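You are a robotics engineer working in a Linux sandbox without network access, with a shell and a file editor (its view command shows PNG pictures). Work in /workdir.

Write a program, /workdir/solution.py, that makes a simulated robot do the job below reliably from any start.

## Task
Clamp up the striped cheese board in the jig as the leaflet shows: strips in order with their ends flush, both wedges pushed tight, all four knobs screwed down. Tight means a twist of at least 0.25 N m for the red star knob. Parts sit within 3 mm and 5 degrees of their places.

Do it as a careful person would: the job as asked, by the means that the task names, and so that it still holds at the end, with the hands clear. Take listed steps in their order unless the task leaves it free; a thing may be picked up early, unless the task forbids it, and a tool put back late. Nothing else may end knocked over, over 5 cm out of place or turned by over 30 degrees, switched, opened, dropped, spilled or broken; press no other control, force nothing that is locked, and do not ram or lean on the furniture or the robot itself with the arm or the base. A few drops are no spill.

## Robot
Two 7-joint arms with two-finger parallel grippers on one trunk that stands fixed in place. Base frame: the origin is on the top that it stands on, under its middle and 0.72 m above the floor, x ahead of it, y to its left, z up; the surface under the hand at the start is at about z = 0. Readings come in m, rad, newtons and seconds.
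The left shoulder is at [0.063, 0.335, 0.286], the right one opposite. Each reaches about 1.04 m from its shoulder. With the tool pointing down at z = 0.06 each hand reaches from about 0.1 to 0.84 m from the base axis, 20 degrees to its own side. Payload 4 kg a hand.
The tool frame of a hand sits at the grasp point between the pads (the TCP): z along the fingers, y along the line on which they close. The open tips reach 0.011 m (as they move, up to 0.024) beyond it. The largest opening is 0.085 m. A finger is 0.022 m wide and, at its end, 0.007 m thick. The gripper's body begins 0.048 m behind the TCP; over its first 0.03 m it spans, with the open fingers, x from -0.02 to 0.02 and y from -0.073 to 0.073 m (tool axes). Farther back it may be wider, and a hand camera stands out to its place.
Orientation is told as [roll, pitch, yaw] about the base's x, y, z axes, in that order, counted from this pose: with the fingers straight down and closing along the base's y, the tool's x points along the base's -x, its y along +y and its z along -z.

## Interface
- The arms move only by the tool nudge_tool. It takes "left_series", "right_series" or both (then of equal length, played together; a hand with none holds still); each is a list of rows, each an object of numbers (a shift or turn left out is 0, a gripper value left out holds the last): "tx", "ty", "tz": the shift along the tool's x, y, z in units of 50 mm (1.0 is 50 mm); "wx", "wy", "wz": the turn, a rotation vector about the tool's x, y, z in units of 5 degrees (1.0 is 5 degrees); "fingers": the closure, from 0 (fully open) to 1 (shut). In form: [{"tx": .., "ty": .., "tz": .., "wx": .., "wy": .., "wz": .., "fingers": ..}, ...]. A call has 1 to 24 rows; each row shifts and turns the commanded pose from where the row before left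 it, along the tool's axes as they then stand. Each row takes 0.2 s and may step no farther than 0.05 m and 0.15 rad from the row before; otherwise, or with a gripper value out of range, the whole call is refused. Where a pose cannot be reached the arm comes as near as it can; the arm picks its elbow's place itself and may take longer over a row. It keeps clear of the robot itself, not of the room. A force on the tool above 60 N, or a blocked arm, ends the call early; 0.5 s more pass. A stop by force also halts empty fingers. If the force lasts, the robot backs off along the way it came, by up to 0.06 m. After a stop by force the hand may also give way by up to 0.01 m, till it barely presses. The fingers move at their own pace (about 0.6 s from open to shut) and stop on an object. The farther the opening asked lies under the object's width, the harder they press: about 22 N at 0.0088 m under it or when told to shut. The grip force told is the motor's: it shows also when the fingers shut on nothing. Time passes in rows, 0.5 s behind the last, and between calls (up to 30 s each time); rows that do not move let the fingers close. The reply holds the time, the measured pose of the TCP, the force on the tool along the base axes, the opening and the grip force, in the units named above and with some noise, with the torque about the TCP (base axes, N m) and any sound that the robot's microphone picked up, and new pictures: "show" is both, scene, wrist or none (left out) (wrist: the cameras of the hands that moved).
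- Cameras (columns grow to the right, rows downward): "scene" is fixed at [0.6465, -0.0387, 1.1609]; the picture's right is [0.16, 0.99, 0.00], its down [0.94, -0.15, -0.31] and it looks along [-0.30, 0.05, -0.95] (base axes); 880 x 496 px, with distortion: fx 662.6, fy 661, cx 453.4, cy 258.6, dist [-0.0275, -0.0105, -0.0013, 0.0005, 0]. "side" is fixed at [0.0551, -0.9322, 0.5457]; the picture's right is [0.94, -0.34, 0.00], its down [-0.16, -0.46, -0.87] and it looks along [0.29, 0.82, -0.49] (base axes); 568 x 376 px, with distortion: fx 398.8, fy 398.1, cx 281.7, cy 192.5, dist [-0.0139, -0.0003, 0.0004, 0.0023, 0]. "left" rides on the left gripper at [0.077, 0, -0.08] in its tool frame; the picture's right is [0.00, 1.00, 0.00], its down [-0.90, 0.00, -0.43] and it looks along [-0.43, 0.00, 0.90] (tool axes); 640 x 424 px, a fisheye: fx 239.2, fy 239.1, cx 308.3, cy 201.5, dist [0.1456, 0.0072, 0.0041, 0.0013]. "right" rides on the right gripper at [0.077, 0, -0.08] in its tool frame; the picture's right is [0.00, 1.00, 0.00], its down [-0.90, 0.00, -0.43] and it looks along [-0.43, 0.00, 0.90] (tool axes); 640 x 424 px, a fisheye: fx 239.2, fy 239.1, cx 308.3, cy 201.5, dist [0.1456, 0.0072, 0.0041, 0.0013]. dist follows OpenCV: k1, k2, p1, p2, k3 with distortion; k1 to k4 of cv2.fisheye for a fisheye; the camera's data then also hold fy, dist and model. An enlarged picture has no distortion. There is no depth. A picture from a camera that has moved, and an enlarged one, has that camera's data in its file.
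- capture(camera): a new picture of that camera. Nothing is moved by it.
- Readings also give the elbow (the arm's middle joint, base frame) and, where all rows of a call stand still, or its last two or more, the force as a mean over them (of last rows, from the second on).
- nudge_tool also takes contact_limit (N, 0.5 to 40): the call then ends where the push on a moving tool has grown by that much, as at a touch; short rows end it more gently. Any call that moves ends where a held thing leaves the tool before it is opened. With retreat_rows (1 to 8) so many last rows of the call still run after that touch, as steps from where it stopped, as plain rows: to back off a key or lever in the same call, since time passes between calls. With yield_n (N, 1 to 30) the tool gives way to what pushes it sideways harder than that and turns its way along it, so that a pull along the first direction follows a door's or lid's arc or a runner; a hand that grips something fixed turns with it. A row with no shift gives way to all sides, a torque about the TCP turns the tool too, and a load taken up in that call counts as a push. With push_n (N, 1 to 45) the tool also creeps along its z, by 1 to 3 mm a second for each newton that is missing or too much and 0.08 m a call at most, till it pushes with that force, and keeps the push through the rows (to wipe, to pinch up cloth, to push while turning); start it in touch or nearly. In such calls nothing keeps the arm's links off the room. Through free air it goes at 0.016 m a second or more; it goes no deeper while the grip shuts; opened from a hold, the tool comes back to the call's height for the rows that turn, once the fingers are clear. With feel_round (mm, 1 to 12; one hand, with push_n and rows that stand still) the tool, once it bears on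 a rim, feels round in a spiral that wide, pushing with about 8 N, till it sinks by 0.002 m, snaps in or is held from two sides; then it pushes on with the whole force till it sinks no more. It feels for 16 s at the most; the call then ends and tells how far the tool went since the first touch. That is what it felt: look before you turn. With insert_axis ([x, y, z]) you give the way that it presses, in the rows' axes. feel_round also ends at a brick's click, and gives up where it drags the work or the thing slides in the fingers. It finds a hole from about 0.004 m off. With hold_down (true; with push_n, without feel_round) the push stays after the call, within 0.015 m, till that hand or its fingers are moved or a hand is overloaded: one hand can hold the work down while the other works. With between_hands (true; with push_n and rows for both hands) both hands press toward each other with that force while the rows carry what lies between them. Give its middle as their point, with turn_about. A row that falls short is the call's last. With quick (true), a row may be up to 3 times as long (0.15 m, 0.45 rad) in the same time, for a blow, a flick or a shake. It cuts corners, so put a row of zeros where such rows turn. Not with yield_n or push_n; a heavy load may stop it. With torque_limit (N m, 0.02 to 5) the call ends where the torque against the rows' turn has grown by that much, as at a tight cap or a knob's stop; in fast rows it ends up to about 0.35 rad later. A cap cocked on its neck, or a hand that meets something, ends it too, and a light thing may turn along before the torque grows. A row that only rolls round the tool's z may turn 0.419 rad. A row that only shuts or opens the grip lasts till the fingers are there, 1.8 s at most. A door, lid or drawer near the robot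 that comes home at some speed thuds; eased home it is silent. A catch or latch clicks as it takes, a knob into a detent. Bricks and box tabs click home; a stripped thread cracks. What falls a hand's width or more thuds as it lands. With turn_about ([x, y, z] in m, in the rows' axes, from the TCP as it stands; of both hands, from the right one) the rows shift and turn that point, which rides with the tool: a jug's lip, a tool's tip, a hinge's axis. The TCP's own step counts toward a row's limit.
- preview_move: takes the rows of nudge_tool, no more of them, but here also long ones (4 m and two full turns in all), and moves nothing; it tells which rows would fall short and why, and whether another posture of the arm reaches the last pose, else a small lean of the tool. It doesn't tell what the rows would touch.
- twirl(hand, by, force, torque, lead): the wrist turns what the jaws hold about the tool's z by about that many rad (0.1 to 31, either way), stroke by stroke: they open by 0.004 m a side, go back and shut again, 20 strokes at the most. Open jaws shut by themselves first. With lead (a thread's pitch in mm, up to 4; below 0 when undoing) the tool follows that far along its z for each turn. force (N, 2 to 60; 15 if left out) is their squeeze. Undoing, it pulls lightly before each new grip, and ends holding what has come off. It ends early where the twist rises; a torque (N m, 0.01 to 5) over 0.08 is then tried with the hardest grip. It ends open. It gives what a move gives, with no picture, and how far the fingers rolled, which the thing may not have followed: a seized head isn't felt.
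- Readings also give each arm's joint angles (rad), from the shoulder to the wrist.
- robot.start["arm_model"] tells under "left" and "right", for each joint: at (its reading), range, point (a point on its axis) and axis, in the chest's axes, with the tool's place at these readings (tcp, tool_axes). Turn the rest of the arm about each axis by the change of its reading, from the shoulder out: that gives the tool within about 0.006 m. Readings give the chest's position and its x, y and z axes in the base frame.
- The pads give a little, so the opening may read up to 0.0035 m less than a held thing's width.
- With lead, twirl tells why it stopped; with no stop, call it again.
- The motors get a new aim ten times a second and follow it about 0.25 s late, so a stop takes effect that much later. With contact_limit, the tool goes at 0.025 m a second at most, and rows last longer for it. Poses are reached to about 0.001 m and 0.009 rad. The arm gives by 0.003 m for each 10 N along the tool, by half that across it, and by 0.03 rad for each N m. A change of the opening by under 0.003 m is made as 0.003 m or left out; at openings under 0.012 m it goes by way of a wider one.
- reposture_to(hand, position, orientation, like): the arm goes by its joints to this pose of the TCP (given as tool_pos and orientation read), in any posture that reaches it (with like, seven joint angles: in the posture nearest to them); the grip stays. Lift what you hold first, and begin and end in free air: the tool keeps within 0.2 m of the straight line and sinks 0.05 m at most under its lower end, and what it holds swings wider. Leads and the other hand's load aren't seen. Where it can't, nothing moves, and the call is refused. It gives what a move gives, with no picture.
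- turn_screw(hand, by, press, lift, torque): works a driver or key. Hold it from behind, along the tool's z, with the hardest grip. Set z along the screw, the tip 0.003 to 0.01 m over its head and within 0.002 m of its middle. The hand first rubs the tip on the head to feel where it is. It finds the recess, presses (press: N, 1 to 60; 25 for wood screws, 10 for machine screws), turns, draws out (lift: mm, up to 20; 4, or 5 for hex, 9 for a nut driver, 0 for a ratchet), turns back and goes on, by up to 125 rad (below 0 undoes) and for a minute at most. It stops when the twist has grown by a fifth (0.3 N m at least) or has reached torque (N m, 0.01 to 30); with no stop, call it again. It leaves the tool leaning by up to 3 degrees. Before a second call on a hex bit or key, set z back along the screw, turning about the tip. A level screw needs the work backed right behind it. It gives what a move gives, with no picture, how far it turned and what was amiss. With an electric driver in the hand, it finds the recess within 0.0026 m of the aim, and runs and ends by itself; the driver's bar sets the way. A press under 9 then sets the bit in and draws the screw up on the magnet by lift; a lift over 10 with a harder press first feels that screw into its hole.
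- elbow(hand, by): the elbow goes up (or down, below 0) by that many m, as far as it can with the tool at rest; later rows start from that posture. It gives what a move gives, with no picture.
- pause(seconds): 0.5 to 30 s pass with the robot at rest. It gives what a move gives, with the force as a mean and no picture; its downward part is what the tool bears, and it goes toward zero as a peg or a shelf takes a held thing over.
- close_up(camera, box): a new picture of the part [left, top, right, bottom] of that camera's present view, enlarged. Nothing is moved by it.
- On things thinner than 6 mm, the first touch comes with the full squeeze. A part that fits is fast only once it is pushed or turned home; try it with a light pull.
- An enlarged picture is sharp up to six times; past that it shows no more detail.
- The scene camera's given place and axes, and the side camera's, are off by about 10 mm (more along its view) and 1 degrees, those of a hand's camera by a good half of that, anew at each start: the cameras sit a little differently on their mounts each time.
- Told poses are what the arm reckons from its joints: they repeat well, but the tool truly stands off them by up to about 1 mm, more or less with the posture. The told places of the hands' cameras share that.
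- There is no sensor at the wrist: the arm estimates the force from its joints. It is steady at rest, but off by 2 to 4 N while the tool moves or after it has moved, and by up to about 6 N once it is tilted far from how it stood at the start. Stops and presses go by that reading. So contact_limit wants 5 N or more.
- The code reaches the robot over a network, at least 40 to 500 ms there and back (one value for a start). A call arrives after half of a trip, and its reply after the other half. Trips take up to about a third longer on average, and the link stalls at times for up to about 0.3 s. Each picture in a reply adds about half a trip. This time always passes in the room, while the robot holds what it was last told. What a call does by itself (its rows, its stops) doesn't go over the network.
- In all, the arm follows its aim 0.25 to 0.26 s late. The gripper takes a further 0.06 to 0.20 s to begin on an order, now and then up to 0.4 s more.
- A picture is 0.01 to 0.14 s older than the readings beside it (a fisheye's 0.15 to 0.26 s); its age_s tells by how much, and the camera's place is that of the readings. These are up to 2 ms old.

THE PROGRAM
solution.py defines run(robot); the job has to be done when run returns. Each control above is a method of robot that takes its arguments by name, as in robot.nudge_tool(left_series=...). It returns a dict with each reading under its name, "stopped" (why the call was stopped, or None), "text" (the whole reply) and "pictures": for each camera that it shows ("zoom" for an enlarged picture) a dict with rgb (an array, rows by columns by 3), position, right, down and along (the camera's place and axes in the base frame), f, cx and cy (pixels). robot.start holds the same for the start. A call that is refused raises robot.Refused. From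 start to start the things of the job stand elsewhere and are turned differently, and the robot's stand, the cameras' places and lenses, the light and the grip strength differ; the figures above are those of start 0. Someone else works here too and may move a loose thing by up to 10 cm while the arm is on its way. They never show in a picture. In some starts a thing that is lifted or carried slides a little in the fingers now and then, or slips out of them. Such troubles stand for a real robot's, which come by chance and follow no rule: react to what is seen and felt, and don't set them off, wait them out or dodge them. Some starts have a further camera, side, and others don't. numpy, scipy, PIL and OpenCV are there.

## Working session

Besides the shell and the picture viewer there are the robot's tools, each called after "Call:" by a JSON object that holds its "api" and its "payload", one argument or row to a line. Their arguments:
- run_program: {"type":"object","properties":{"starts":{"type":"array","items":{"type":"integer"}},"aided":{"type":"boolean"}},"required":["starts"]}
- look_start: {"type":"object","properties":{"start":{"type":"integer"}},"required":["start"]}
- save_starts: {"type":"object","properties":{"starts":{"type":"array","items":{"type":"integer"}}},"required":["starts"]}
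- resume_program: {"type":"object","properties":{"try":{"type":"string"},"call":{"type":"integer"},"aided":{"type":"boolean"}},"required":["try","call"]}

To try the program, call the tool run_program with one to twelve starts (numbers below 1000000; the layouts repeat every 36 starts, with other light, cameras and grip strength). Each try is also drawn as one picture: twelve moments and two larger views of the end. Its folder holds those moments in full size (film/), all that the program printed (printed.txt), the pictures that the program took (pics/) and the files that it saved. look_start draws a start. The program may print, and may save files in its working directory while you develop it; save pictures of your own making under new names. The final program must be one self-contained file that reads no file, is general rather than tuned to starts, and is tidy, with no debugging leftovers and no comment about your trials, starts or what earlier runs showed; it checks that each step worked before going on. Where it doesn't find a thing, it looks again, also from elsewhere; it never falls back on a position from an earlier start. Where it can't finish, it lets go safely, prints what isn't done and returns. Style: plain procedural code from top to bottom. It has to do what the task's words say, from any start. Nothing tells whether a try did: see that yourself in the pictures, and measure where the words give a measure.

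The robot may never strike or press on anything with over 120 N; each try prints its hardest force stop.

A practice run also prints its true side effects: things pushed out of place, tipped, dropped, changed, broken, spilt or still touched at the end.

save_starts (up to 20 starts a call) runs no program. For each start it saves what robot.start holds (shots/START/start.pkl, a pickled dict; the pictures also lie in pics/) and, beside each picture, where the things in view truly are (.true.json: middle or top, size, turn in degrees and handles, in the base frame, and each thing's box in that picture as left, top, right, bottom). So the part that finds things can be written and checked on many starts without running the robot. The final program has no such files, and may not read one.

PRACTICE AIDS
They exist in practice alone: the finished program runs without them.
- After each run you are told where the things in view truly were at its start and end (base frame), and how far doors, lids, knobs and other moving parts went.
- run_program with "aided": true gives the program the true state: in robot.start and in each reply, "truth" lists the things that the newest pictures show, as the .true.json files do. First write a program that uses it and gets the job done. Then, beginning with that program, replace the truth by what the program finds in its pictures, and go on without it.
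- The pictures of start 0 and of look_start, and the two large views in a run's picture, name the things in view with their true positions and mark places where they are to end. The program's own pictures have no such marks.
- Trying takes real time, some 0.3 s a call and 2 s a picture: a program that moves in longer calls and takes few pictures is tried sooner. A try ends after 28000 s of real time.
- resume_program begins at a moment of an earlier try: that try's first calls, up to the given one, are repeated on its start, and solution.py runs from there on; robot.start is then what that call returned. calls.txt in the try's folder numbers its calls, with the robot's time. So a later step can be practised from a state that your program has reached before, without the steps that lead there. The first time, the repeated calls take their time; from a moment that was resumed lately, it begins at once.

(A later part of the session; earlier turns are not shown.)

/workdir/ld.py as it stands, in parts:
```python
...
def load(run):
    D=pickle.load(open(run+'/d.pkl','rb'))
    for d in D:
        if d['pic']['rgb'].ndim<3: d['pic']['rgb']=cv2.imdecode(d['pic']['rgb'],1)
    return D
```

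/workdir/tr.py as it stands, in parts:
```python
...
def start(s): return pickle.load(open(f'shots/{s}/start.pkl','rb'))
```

View /workdir/v/a.png

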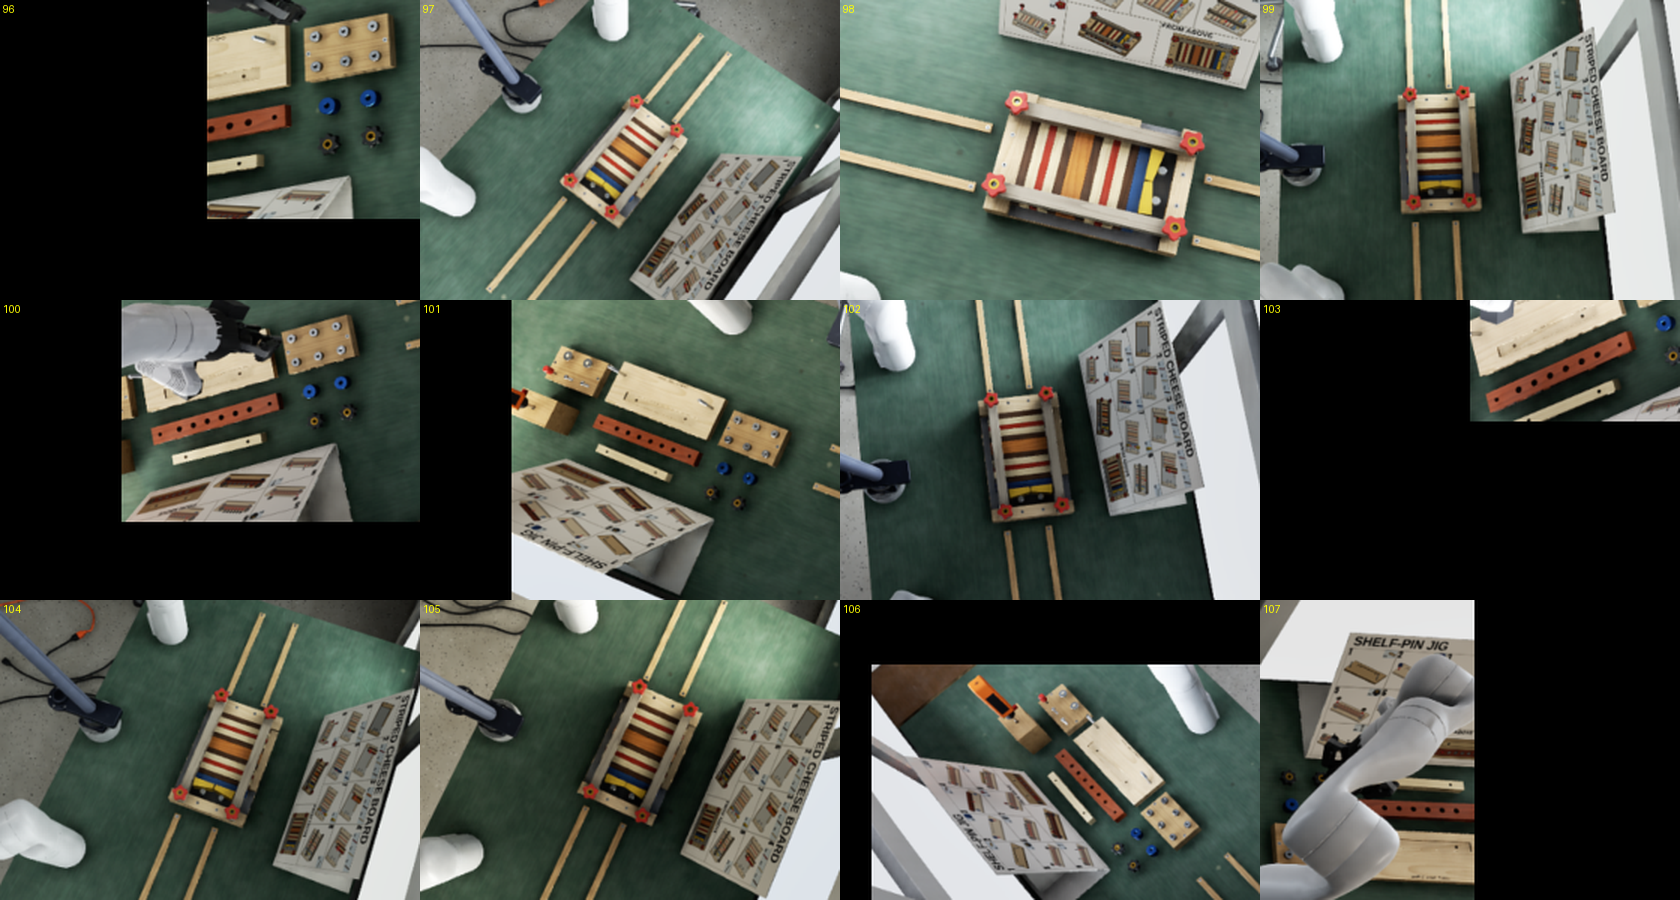

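View /workdir/v/b.png

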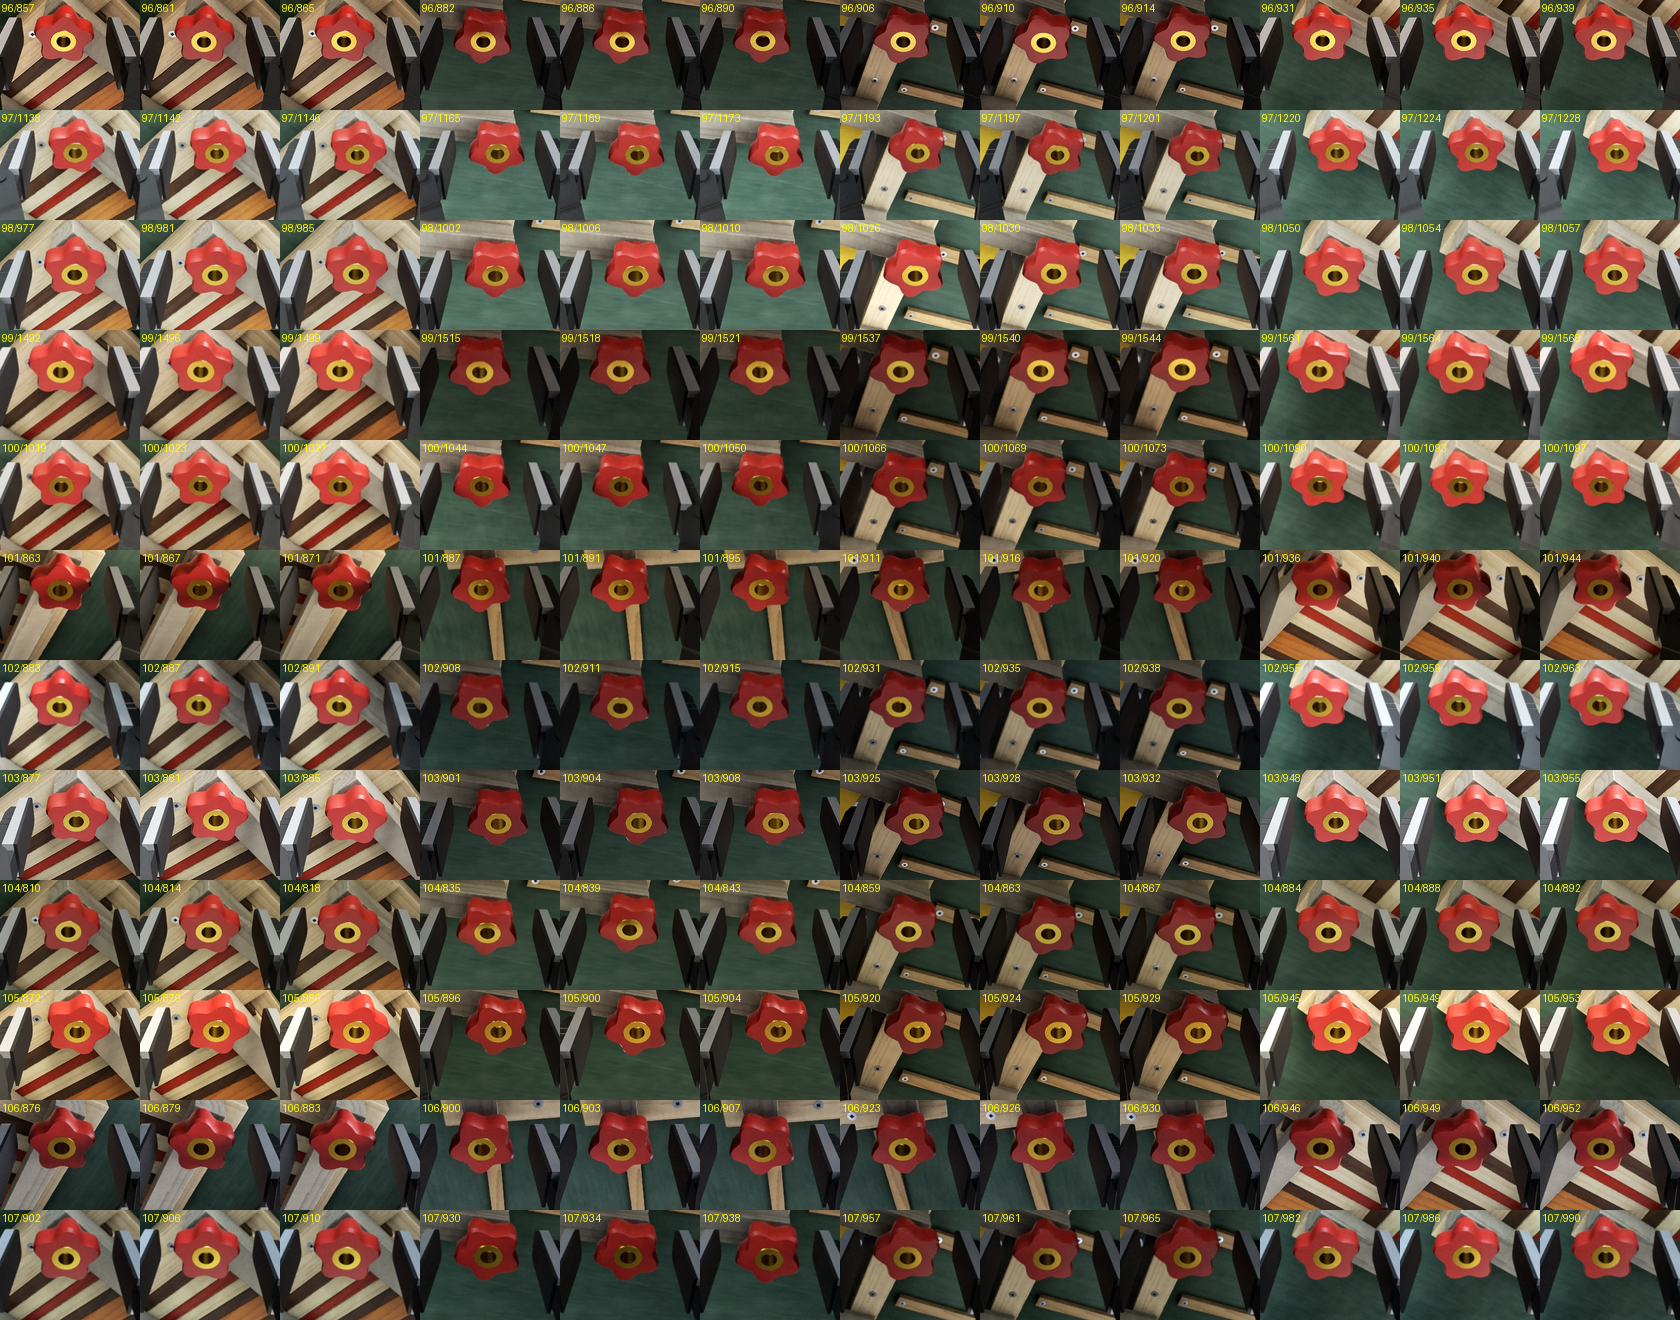

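```bash
cd /workdir; md5sum solution.py final_v2.py runs/048_start*/solution.py | awk '{print $1}' | sort | uniq -c; ls runs/048_start97; for d in runs/048_start*; do echo "== $d: $(wc -l < $d/calls.txt) calls; printed: $(cat $d/printed.txt | head -5)"; done; head -20 runs/048_start97/calls.txt | cut -c1-220
```

```text
     14 804e89fbc61abac870799f2089f883fc
calls.txt
film
film.png
pics
printed.txt
solution.py
== runs/048_start100: 1045 calls; printed: The board is clamped up.
== runs/048_start101: 896 calls; printed: The board is clamped up.
== runs/048_start102: 914 calls; printed: The board is clamped up.
== runs/048_start103: 904 calls; printed: The board is clamped up.
== runs/048_start104: 842 calls; printed: The board is clamped up.
== runs/048_start105: 903 calls; printed: The board is clamped up.
== runs/048_start106: 904 calls; printed: The board is clamped up.
== runs/048_start107: 943 calls; printed: The board is clamped up.
== runs/048_start96: 890 calls; printed: The board is clamped up.
== runs/048_start97: 1174 calls; printed: The board is clamped up.
== runs/048_start98: 1003 calls; printed: The board is clamped up.
== runs/048_start99: 1507 calls; printed: The board is clamped up.
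1 1.4 s nudge_tool
2 9.2 s reposture_to
3 10.4 s nudge_tool
4 19.2 s reposture_to
5 21.6 s nudge_tool
6 21.9 s close_up
7 24.6 s nudge_tool
8 24.8 s close_up
9 27.3 s nudge_tool
10 27.6 s close_up
11 29.9 s nudge_tool
12 30.1 s close_up
13 32.5 s nudge_tool
14 32.8 s close_up
15 34.9 s nudge_tool
16 35.1 s close_up
17 37.5 s nudge_tool
18 37.7 s close_up
19 40.4 s nudge_tool
20 42.2 s reposture_to
```

```bash
cd /workdir; for d in runs/048_start*; do echo "== $d: $(grep -ciE 'thud|left the|slip|drop|fell' $d/calls.txt)"; done; grep -n "def \|print(" solution.py | head -150
```

```text
== runs/048_start100: 0
== runs/048_start101: 0
== runs/048_start102: 0
== runs/048_start103: 0
== runs/048_start104: 0
== runs/048_start105: 0
== runs/048_start106: 0
== runs/048_start107: 0
== runs/048_start96: 0
== runs/048_start97: 0
== runs/048_start98: 0
== runs/048_start99: 0
97:def turn(vector):
101:def wrap(angle, period=2 * PI):
105:def frame(pose):
112:def axes(pose):
117:def pose_from(position, matrix):
122:def placed(pose, points):
126:def chain(pose, inner):
131:def within(pose, outer):
136:def undo(pose):
140:def raised(pose, by):
144:def bearing(hand, point):
148:def wrist(pose):
152:def wound(pose, middle):
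157:def for_arm(hand, pose):
162:def strain(hand, pose):
177:def call(name, **arguments):
182:def measured(hand):
186:def opening_of(hand):
190:def between(start, end, step, angle):
196:def move(hand, *poses, opening=None, step=0.048, settle=0, **options):
222:def reposture(hand, pose, like):
232:def rest_pose(hand):
237:def straighten(hand):
245:def camera(view, mount=None):
254:def project(view, points, mount=None):
260:def sample(image, pixels):
265:def grid(low, high, cell, height):
270:def make_view(hand, picture, pose, opening):
286:def snap(hand, box=CLOSE):
291:def hues_at(view, pixels):
305:def hues(view, points):
309:def fused_hues(views, points):
322:def rectangle(x0, x1, y0, y1):
326:def edges(corners, top, foot=None, sides=None):
342:def halved(pieces):
347:def profiles(view, pieces, pose, reach):
363:def match(views, pieces, pose, spread):
404:def fit(views, pieces, pose, spread):
414:def jig_edges():
423:def spot_jig(view):
444:def calibrate(hand, views, jig):
446:    def misses(values, links):
476:def ring(radius, count, lobes=0.0):
481:def new_part(kind, pose, tilt=0.0):
491:def lay(part, tilt):
495:def part_edges(part):
515:def probes(part):
527:def own_colour(kind, shares):
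531:def any_colour(shares, ground):
535:def over_jig(points):
539:def guesses(kind, plane, colour):
564:def top_colour(part, views):
573:def holes_up(caul, views):
582:def best_views(views, point, count):
588:def knob_pattern(pose, eye, height):
590:    def cells(outline, *levels):
605:def knob_lies(guess, floor, views):
620:def refine(kind, guess, floor, views, expected=None):
661:def box_gap(pose, size, points):
667:def centre_line(part):
671:def is_rail(part):
676:def overlap(part, other):
682:def off_limits(points):
688:def off_bench(points):
694:def is_loose(part, others):
699:def colour_map(views, low, high, floor):
710:def find_kind(kind, views, plane, colour, floor):
720:def find_by_colour(views, low, high, floor):
728:def lacking(known):
733:def find_by_outline(views, low, high, known):
744:def unexplained(view, kind, known):
757:def space_guesses(kind, views, known):
788:def pack_guesses(kind, views):
806:def find_in_space(kind, views, known):
826:def top_points(pose, size, spacing=0.004):
831:def furniture_points():
848:def part_points(part):
854:def obstacles(without=None):
858:def near(points, pose, radius):
862:def settled(part):
875:def tip_length(opening):
879:def hand_boxes(opening):
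892:def clearance(pose, boxes, points):
905:def part_box(part):
909:def is_free(hand, poses, points, opening, margin):
922:def eased(hand, pose):
928:def route(hand, goal, opening=None):
944:def travel(hand, goal, opening=None):
955:def rest(hand):
961:def leaned(pose, point, lean):
967:def view_pose(hand, target, distance, yaw):
982:def view_from_above(hand, pose, box=AHEAD):
990:def find_jig():
998:def calibration_views(hand, jig, distance):
1004:def working_views(hand, jig):
1010:def bench_views(hand, jig, nudge):
1020:def likeliest(found):
1030:def certain(found):
1035:def take_stock(views):
1058:def first_survey():
1080:def survey():
1097:def level(part):
1102:def turns(part):
1108:def grip_width(part, hold):
1117:def lies_over(part):
1121:def righted(part, hold):
1133:def tipping_holds(part):
1149:def rolled(hold, angle):
1154:def plain_holds(part):
1172:def holds(part):
1179:def room_for(hand, pose, opening, points, margin=0.008):
1197:def landing(hand, part, hold, goal, points):
1209:def choose(parts, goal, best=np.inf, across=True):
1233:def drop_from(things, part):
1237:def look_at(part, views):
1253:def as_felt(part, width):
1260:def holding(hand):
1268:def release(hand, spare=0.005):
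1276:def touch_down(hand, pose, limit=6):
1281:def pick(hand, part, hold, opening):
1321:def slid_along(part, view):
1343:def look_in_hand(hand):
1365:def free_spot(hand):
1384:def set_aside(hand):
1405:def hand_over(giver):
1439:def plan_push(part, tip, way, opening):
1456:def push(part, tip, way, opening, limit, bears=True):
1475:def slide_out(part):
1499:def drag(part, way):
1514:def drag_out(part):
1529:def is_stray(part):
1534:def strays():
1538:def fetch(kind, goal):
1571:def bring(kind, goal, height):
1590:def set_down(hand, pose, beyond=0.006):
1604:def slide_held(hand, way, limit):
1615:def jig_in(view):
1625:def strip_home(index):
1630:def record(part, place):
1635:def seen_in_jig(part, view, spread, shifts=()):
1647:def unbroken(part, place, view):
1656:def view_over(x, y):
1666:def give_up_on(part):
1672:def put_strip(kind, home):
1690:def lies_ready(part, kind, home):
1697:def lay_strip(index):
1727:def make_flush(part, home, seen):
1747:def wedge_place(end, distance, gap=0.0):
1753:def drive(hand, goal):
1765:def insert_wedge(end):
```

```bash
cd /workdir; cat mos.py; sed -n 1075,1096p solution.py; sed -n 1256,1364p solution.py; sed -n 1538,1590p solution.py; ls runs/048_start97/pics | head -30; ls runs/048_start97/pics | wc -l
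```

```text
import sys,glob,re,json
from PIL import Image,ImageDraw
run,lo,hi=sys.argv[1],int(sys.argv[2]),int(sys.argv[3]);cols=int(sys.argv[4]);w=int(sys.argv[5])
fs=sorted(glob.glob(f'runs/{run}/pics/*_zoom.png'),key=lambda f:int(f.split('/')[-1].split('_')[0]))
fs=[f for f in fs if lo<=int(f.split('/')[-1].split('_')[0])<=hi]
rows=-(-len(fs)//cols);M=Image.new('RGB',(cols*w,rows*w))
for i,f in enumerate(fs):
    im=Image.open(f).convert('RGB');im.thumbnail((w,w));ImageDraw.Draw(im).text((3,3),f.split('/')[-1].split('_')[0],fill=(255,255,0));M.paste(im,(i%cols*w,i//cols*w))
M.save('v/a.png');print(len(fs))
    W.leaflet = pose if quality > 0.25 else guess
    W.furniture = furniture_points()
    take_stock(views)


def survey():
    """Look over the whole bench again, each time from other places."""
    views = []
    for hand in OTHER:
        rest(hand)
    for hand in OTHER:
        move(hand, opening=0.085)
        views += bench_views(hand, W.jig["left"], (0.0, 0.035, -0.035)[W.surveys % 3])
        if hand == ("left" if W.jig["left"][1] > 0 else "right"):
            views += calibration_views(hand, W.jig[hand], 0.31)
        rest(hand)
    take_stock(views)


# ---------------------------------------------------------------- choosing a hold


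    errors = [abs(new_part(kind, part.pose, tilt).size[1] - width - 0.0001) for kind, tilt in ways]
    return ways[np.argmin(errors)] if min(errors) < 0.0016 else None


def holding(hand):
    """Whether the hand still has its part; forgets the part where it has not."""
    part = W.held[hand]
    if part and opening_of(hand) < min(part.size[1], 0.012) - 0.004:
        W.held[hand], W.stale, W.shaken = None, True, True
    return W.held[hand] is not None


def release(hand, spare=0.005):
    part = W.held[hand]
    part.pose = chain(measured(hand), part.grip)
    move(hand, opening=opening_of(hand) + spare)
    W.held[hand] = None
    return part


def touch_down(hand, pose, limit=6):
    """Lower the hand to a pose, slowly for the last part; False where it met something on the way."""
    return move(hand, pose, step=0.004, contact_limit=limit)


def pick(hand, part, hold, opening):
    """Look at a part from above, take it and lift it."""
    pose = for_arm(hand, chain(level(part), hold))
    if not travel(hand, raised(pose, HOVER), opening=opening):
        W.failed.append((hand, pose))
        rest(hand)
        return False
    tilt = part.tilt
    if not look_at(part, [snap(hand)]):
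        W.failed.append((None, pose))
        W.stale = True
        return False
    planned, pose = pose, wound(chain(level(part), hold), pose[3])
    if part.tilt != tilt or np.abs(pose - planned)[:3].max() > 0.012 or abs(pose[3] - planned[3]) > 0.3:
        return False
    if room_for(hand, pose, opening, obstacles(), 0.003) == np.inf:
        W.failed.append((hand, planned))
        return False
    if not (move(hand, raised(pose, 0.034 if lies_over(part) else 0.022)) and touch_down(hand, pose)):
        move(hand, raised(W.aim[hand], HOVER))
        W.failed.append((None, pose))
        return False
    move(hand, opening=0.0)
    width = opening_of(hand)
    felt = as_felt(part, width) if part.size[0] > 0.1 else None
    if felt != (part.kind, part.tilt) and (part.size[0] > 0.1 or abs(width - grip_width(part, hold)) > 0.004):
        move(hand, opening=max(opening, width + 0.004))
        move(hand, raised(pose, HOVER))
        if felt:
            part.kind, part.felt = felt[0], True
            lay(part, felt[1])
        else:
            W.stale = True
        return False
    drop_from(W.parts, part)
    W.held[hand], part.grip = part, undo(rolled(hold, -hold[5]))
    move(hand, raised(pose, HOVER), step=0.02)
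    return holding(hand)


def slid_along(part, view):
    """How far a long part has slid along its length, going by where its top face or a caul's hole ends; None where no end is near its place."""
    holed = part.kind == "caul" and not part.tilt
    mark = STUD_Y + 0.0048 if holed else part.size[0] / 2
    end = -np.sign(frame(part.grip)[0, 0])
    ahead = placed(part.grip, [end * mark, 0, 0])[0]
    if not holed and not -0.112 < ahead < -0.064:
        return 0.0
    steps = np.arange(-0.04 if holed else -0.024, 0.016, 0.0002)
    line = placed(part.grip, [[[end * (mark + step), aside, part.size[2] / 2] for step in steps] for aside in (-0.002, -0.001, 0, 0.001, 0.002)])
    tones = sample(view.tones, np.clip(project(view, line), 0, len(view.tones) - 1)).mean(0)
    contrast = np.linalg.norm(tones[6:] - tones[:-6], axis=1)
    if holed:
        odd = np.linalg.norm(tones - np.median(tones[:40], 0), axis=1)
        first = 66 + np.argmax([odd[i - 15:i].mean() - odd[i:i + 25].mean() - odd[i - 70:i - 55].mean() for i in range(70, len(odd) - 15)]) - 3
    else:
        first = np.argmax(contrast > 0.11)
    if contrast.max() <= 0.11:
        return 0.0 if holed else None
    return end * steps[3 + first + np.argmax(contrast[first:first + 8])]


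def look_in_hand(hand):
    """Measure how the part sits in the fingers; gives the view, or None where the part is not to be made out."""
    part, view, pose = W.held[hand], snap(hand, WIDE), measured(hand)
    own = SimpleNamespace(**vars(view))
    own.place, own.axes, own.known = (view.place - pose[:3]) @ frame(pose), frame(pose).T @ view.axes, (None, None)
    guess, spread = part.grip, [0.003, 0.0015, 0.0006, 0.07 if part.kind == "wedge" else 0.15, 0.01, 0.005]
    if part.size[0] > 0.1:
        slid = slid_along(part, own)
        if slid is None:
            W.stale = True
            return None
        guess, spread = chain(guess, np.r_[slid, 0, 0, 0, 0, 0]), [0.0003, 0.0015, 0.0006, 0.006, 0.008, 0.005]
    pieces = halved(part_edges(part))
    grip, quality, _ = fit([own], pieces, guess, spread)
    loose, better, _ = fit([own], pieces, guess, np.maximum(spread, [0, 0, 0.003, 0, 0.06, 0]))
    if max(quality, better) < 0.33:
        return None
    sagged = part.kind == "knob" and loose[2] < part.grip[2] - 0.004
    part.grip = grip if quality > better - (0.03 if sagged else 0.15) else loose
    return view


def fetch(kind, goal):
    """Try to get a part of this kind into a hand that can put it at the goal; what lies on the jig goes first."""
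    parts = strays() or [part for part in W.parts if part.kind == kind]
    upright = [part for part in parts if part.kind == kind and not part.tilt]
    plan = choose(upright, goal, 7) or choose(parts, None, 6)
    if plan is None and any(slide_out(part) for part in parts if not lies_over(part)):
        return None
    plan = plan or choose(upright, goal) or choose(parts, None)
    if plan is None:
        for part in parts:
            if drag_out(part):
                break
        W.stale = True
    if plan is None or not pick(*plan):
        return None
    hand, part, hold, _ = plan
    if lies_over(part):
        if way := righted(part, hold):
            lay(part, way[1])
            part.grip = undo(way[2])
        set_aside(hand)
        W.stale = True
        return None
    wanted = part.kind == kind and not (part.tilt and kind == "caul")
    if part.tilt:
        hand = hand_over(hand)
    if (holding(hand) and wanted and part.kind == kind and not part.tilt and not strays()
            and landing(hand, part, undo(part.grip), goal, obstacles())[0] < np.inf):
        return hand
    set_aside(hand)
    return None


def bring(kind, goal, height):
    """Try to fetch a part and hold it this high over its goal; gives the hand, its pose for the goal, and the jig as seen there."""
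    hand = fetch(kind, goal)
    if hand is None:
        return None, None, None
    part = W.held[hand]
    place = landing(hand, part, undo(part.grip), goal, obstacles())[1]
    pose = for_arm(hand, chain(chain(W.jig[hand], place), undo(part.grip)))
    arrived = travel(hand, raised(pose, height))
    view = look_in_hand(hand) if holding(hand) and arrived else None
    if view and landing(hand, part, undo(part.grip), goal, obstacles())[0] < np.inf:
        jig = jig_in(view)
        return hand, wound(chain(chain(jig, place), undo(part.grip)), pose[3]), jig
    if holding(hand):
        W.failed.append((hand, pose))
    set_aside(hand)
    return None, None, None


def set_down(hand, pose, beyond=0.006):
000_left.json
000_left.png
000_right.json
000_right.png
000_scene.json
000_scene.png
000_side.json
000_side.png
008_zoom.json
008_zoom.png
011_zoom.json
011_zoom.png
013_zoom.json
013_zoom.png
016_zoom.json
016_zoom.png
018_zoom.json
018_zoom.png
021_zoom.json
021_zoom.png
023_zoom.json
023_zoom.png
029_zoom.json
029_zoom.png
031_zoom.json
031_zoom.png
034_zoom.json
034_zoom.png
036_zoom.json
036_zoom.png
474
```

```bash
cd /workdir; for d in runs/048_start*; do echo "== $d"; grep -n "capture" $d/calls.txt | awk -F: '{print $2}' | tr '\n' ';' | cut -c1-600; echo; done; awk '{print $4}' runs/048_start97/calls.txt | sort | uniq -c
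```

```text
== runs/048_start100

== runs/048_start101

== runs/048_start102

== runs/048_start103

== runs/048_start104

== runs/048_start105

== runs/048_start106

== runs/048_start107

== runs/048_start96

== runs/048_start97

== runs/048_start98

== runs/048_start99

    233 close_up
    816 nudge_tool
    125 reposture_to
```

```bash
cd /workdir; cat runs/048_start97/pics/008_zoom.json | head -c 700; echo; cat > resurv.py <<'E'
import glob,json,sys
from PIL import Image,ImageDraw
import numpy as np
out=[]
for s in range(96,108):
    fs=sorted(glob.glob(f'runs/048_start{s}/pics/*_zoom.json'),key=lambda f:int(f.split('/')[-1].split('_')[0]))
    z=np.array([json.load(open(f))['position'][2] for f in fs])
    print(s,len(fs),''.join('H' if v>0.27 else 'm' if v>0.2 else '.' for v in z))
E
python resurv.py
```

```text
{"position": [0.4295, 0.2612, 0.4543], "right": [0.0035, -1.0, -0.0007], "down": [-0.9036, -0.0034, 0.4283], "along": [-0.4283, -0.0009, -0.9036], "f": 279.7, "cx": 320.4, "cy": 448.1, "age_s": 0.238}
96 135 HHHHHHHHHHH....HHHHHHHH......m..m..m..m..m..m..m..m..m..m..mm..mmHHHHHHHHHHHHHHm...mm.mm.mm.m.......m.......m.......m..................
97 233 HHHHHHHHHHH....HHHHHHHH......m..m..m..m.HHHHHHHHHHHHHH..m..m..m..m..m..mHHHHHHHHHHHHHHHHHHHHHHHHHHHHHHHHHHHHHHHHHHHHHHHHHHHHHHHHHHHHHHHHHHHHHHHHHHHHHHHHHHHHHHHHHHHHHHHHHH..mm..mm.m.mm.mm.mm.m.......m.......m.......m..................
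98 165 HHHHHHHHHHH....HHHHHHHH......m..m..m..m.HHHHHHHHHHHHHH..HHHHHHHHHHHHHHmm..m..m..mm.m..m.H.mm..mm.m.mm.mm.mm.m.......m.......m......HHHHHHHHHHHHHH.m..................
99 293 HHHHHHHHHHH....HHHHHHHH......m..m..m..m..m..m..m...m.HHHHHHHHHHHHHH.HHHHHHHHHHHHHH.H.m..m..mm..mm..HHHHHHHHHHHHHH.HHHHHHHHHHHHHH.HHHHHHHHHHHHHHm.mm.m.HHHHHHHHHHHHHHmHHHHHHHHHHHHHHmm..mm.mmHHHHHHHHHHHHHHmmm.mm.m.......m.......m.......m..........HHHHHHHHHHHHHHmHHHHHHHHHHHHHH.m..................
100 170 HHHHHHHHHHH....HHHHHHHH......m..m..m..m..m..m..m..m.HHHHHHHHHHHHHH.H.m.HHHHHHHHHHHHHH..m.H...HHHHHHHHHHHHHH..mm..mm...mm.mm.mm.m......m.......m........m..................
101 124 HHHHHHHHHHHHHHH....HHHH..m..m..mm.m..m..m..m..m..m...m..m..mm..m.mmmmmmmm.mm.mm.m.......m.......m......m.m..................
102 137 HHHHHHHHHHH....HHHHHHHH......m..m..m..m..m..m..m...mm.m...mm.mm..mmm.mHHHHHHHHHHHHHHm.mmm.mm.mm.m.......m......m......m..................
103 136 HHHHHHHHHHH....HHHHHHHH......m..m..m..m..m..m..m..m..m..m..mm..mm..HHHHHHHHHHHHHH..mm.mm.m.mm.m.......m.......m......m..................
104 120 HHHHHHHHHHH....HHHHHHHH......m..m..m..m..m..m..m..m..m..m..mm..mm...mm.mm.mm.m.......m.......m.......m..................
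105 136 HHHHHHHHHHH....HHHHHHHH......m..m..m..m..m..m..m..m..m..m..mmm..mm.m.mm.mm.mm.HHHHHHHHHHHHHH.m.......m.......m.......m..................
106 132 HHHHHHHHHHHHHHH....HHHH..m..m..m..m..m..m..m..m..m..m..mm..mm...mmmmmmmmmmmmmmmmm.mm.mm.m.......m.......m......m.m..................
107 138 HHHHHHHHHHH....HHHHHHHH......m..m..m..m..mm.m..m...m...m..m..mm..mmHHHHHHHHHHHHHHm...mmm.mm.mm.m.......m.......m.......m..................
```

```bash
cd /workdir; cat > resurv.py <<'E'
import glob,json,sys,re
from PIL import Image,ImageDraw
import numpy as np
ev=[]
for s in range(96,108):
    fs=sorted(glob.glob(f'runs/048_start{s}/pics/*_zoom.json'),key=lambda f:int(f.split('/')[-1].split('_')[0]))
    z=np.array([json.load(open(f))['position'][2] for f in fs])
    t=''.join('H' if v>0.27 else '.' for v in z)
    for m in re.finditer('H{14,}',t):
        if m.start()>25:
            ev.append((s,[fs[i] for i in (m.start()-2,m.start()-1,m.end(),m.end()+1)]))
print(len(ev))
w=250
for k in range(0,len(ev),12):
    sub=ev[k:k+12]
    M=Image.new('RGB',(8*w+20,6*w))
    for i,(s,fl) in enumerate(sub):
        for j,f in enumerate(fl):
            im=Image.open(f.replace('.json','.png')).convert('RGB');im.thumbnail((w,w))
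            ImageDraw.Draw(im).text((3,3),f'{s}:'+f.split('/')[-1].split('_')[0]+(' pre' if j<2 else ' post'),fill=(255,255,0))
            M.paste(im,((i%2)*(4*w+20)+j*w,i//2*w))
    M.save(f'v/ev{k//12}.png')
E
python resurv.py
```

```text
23
```

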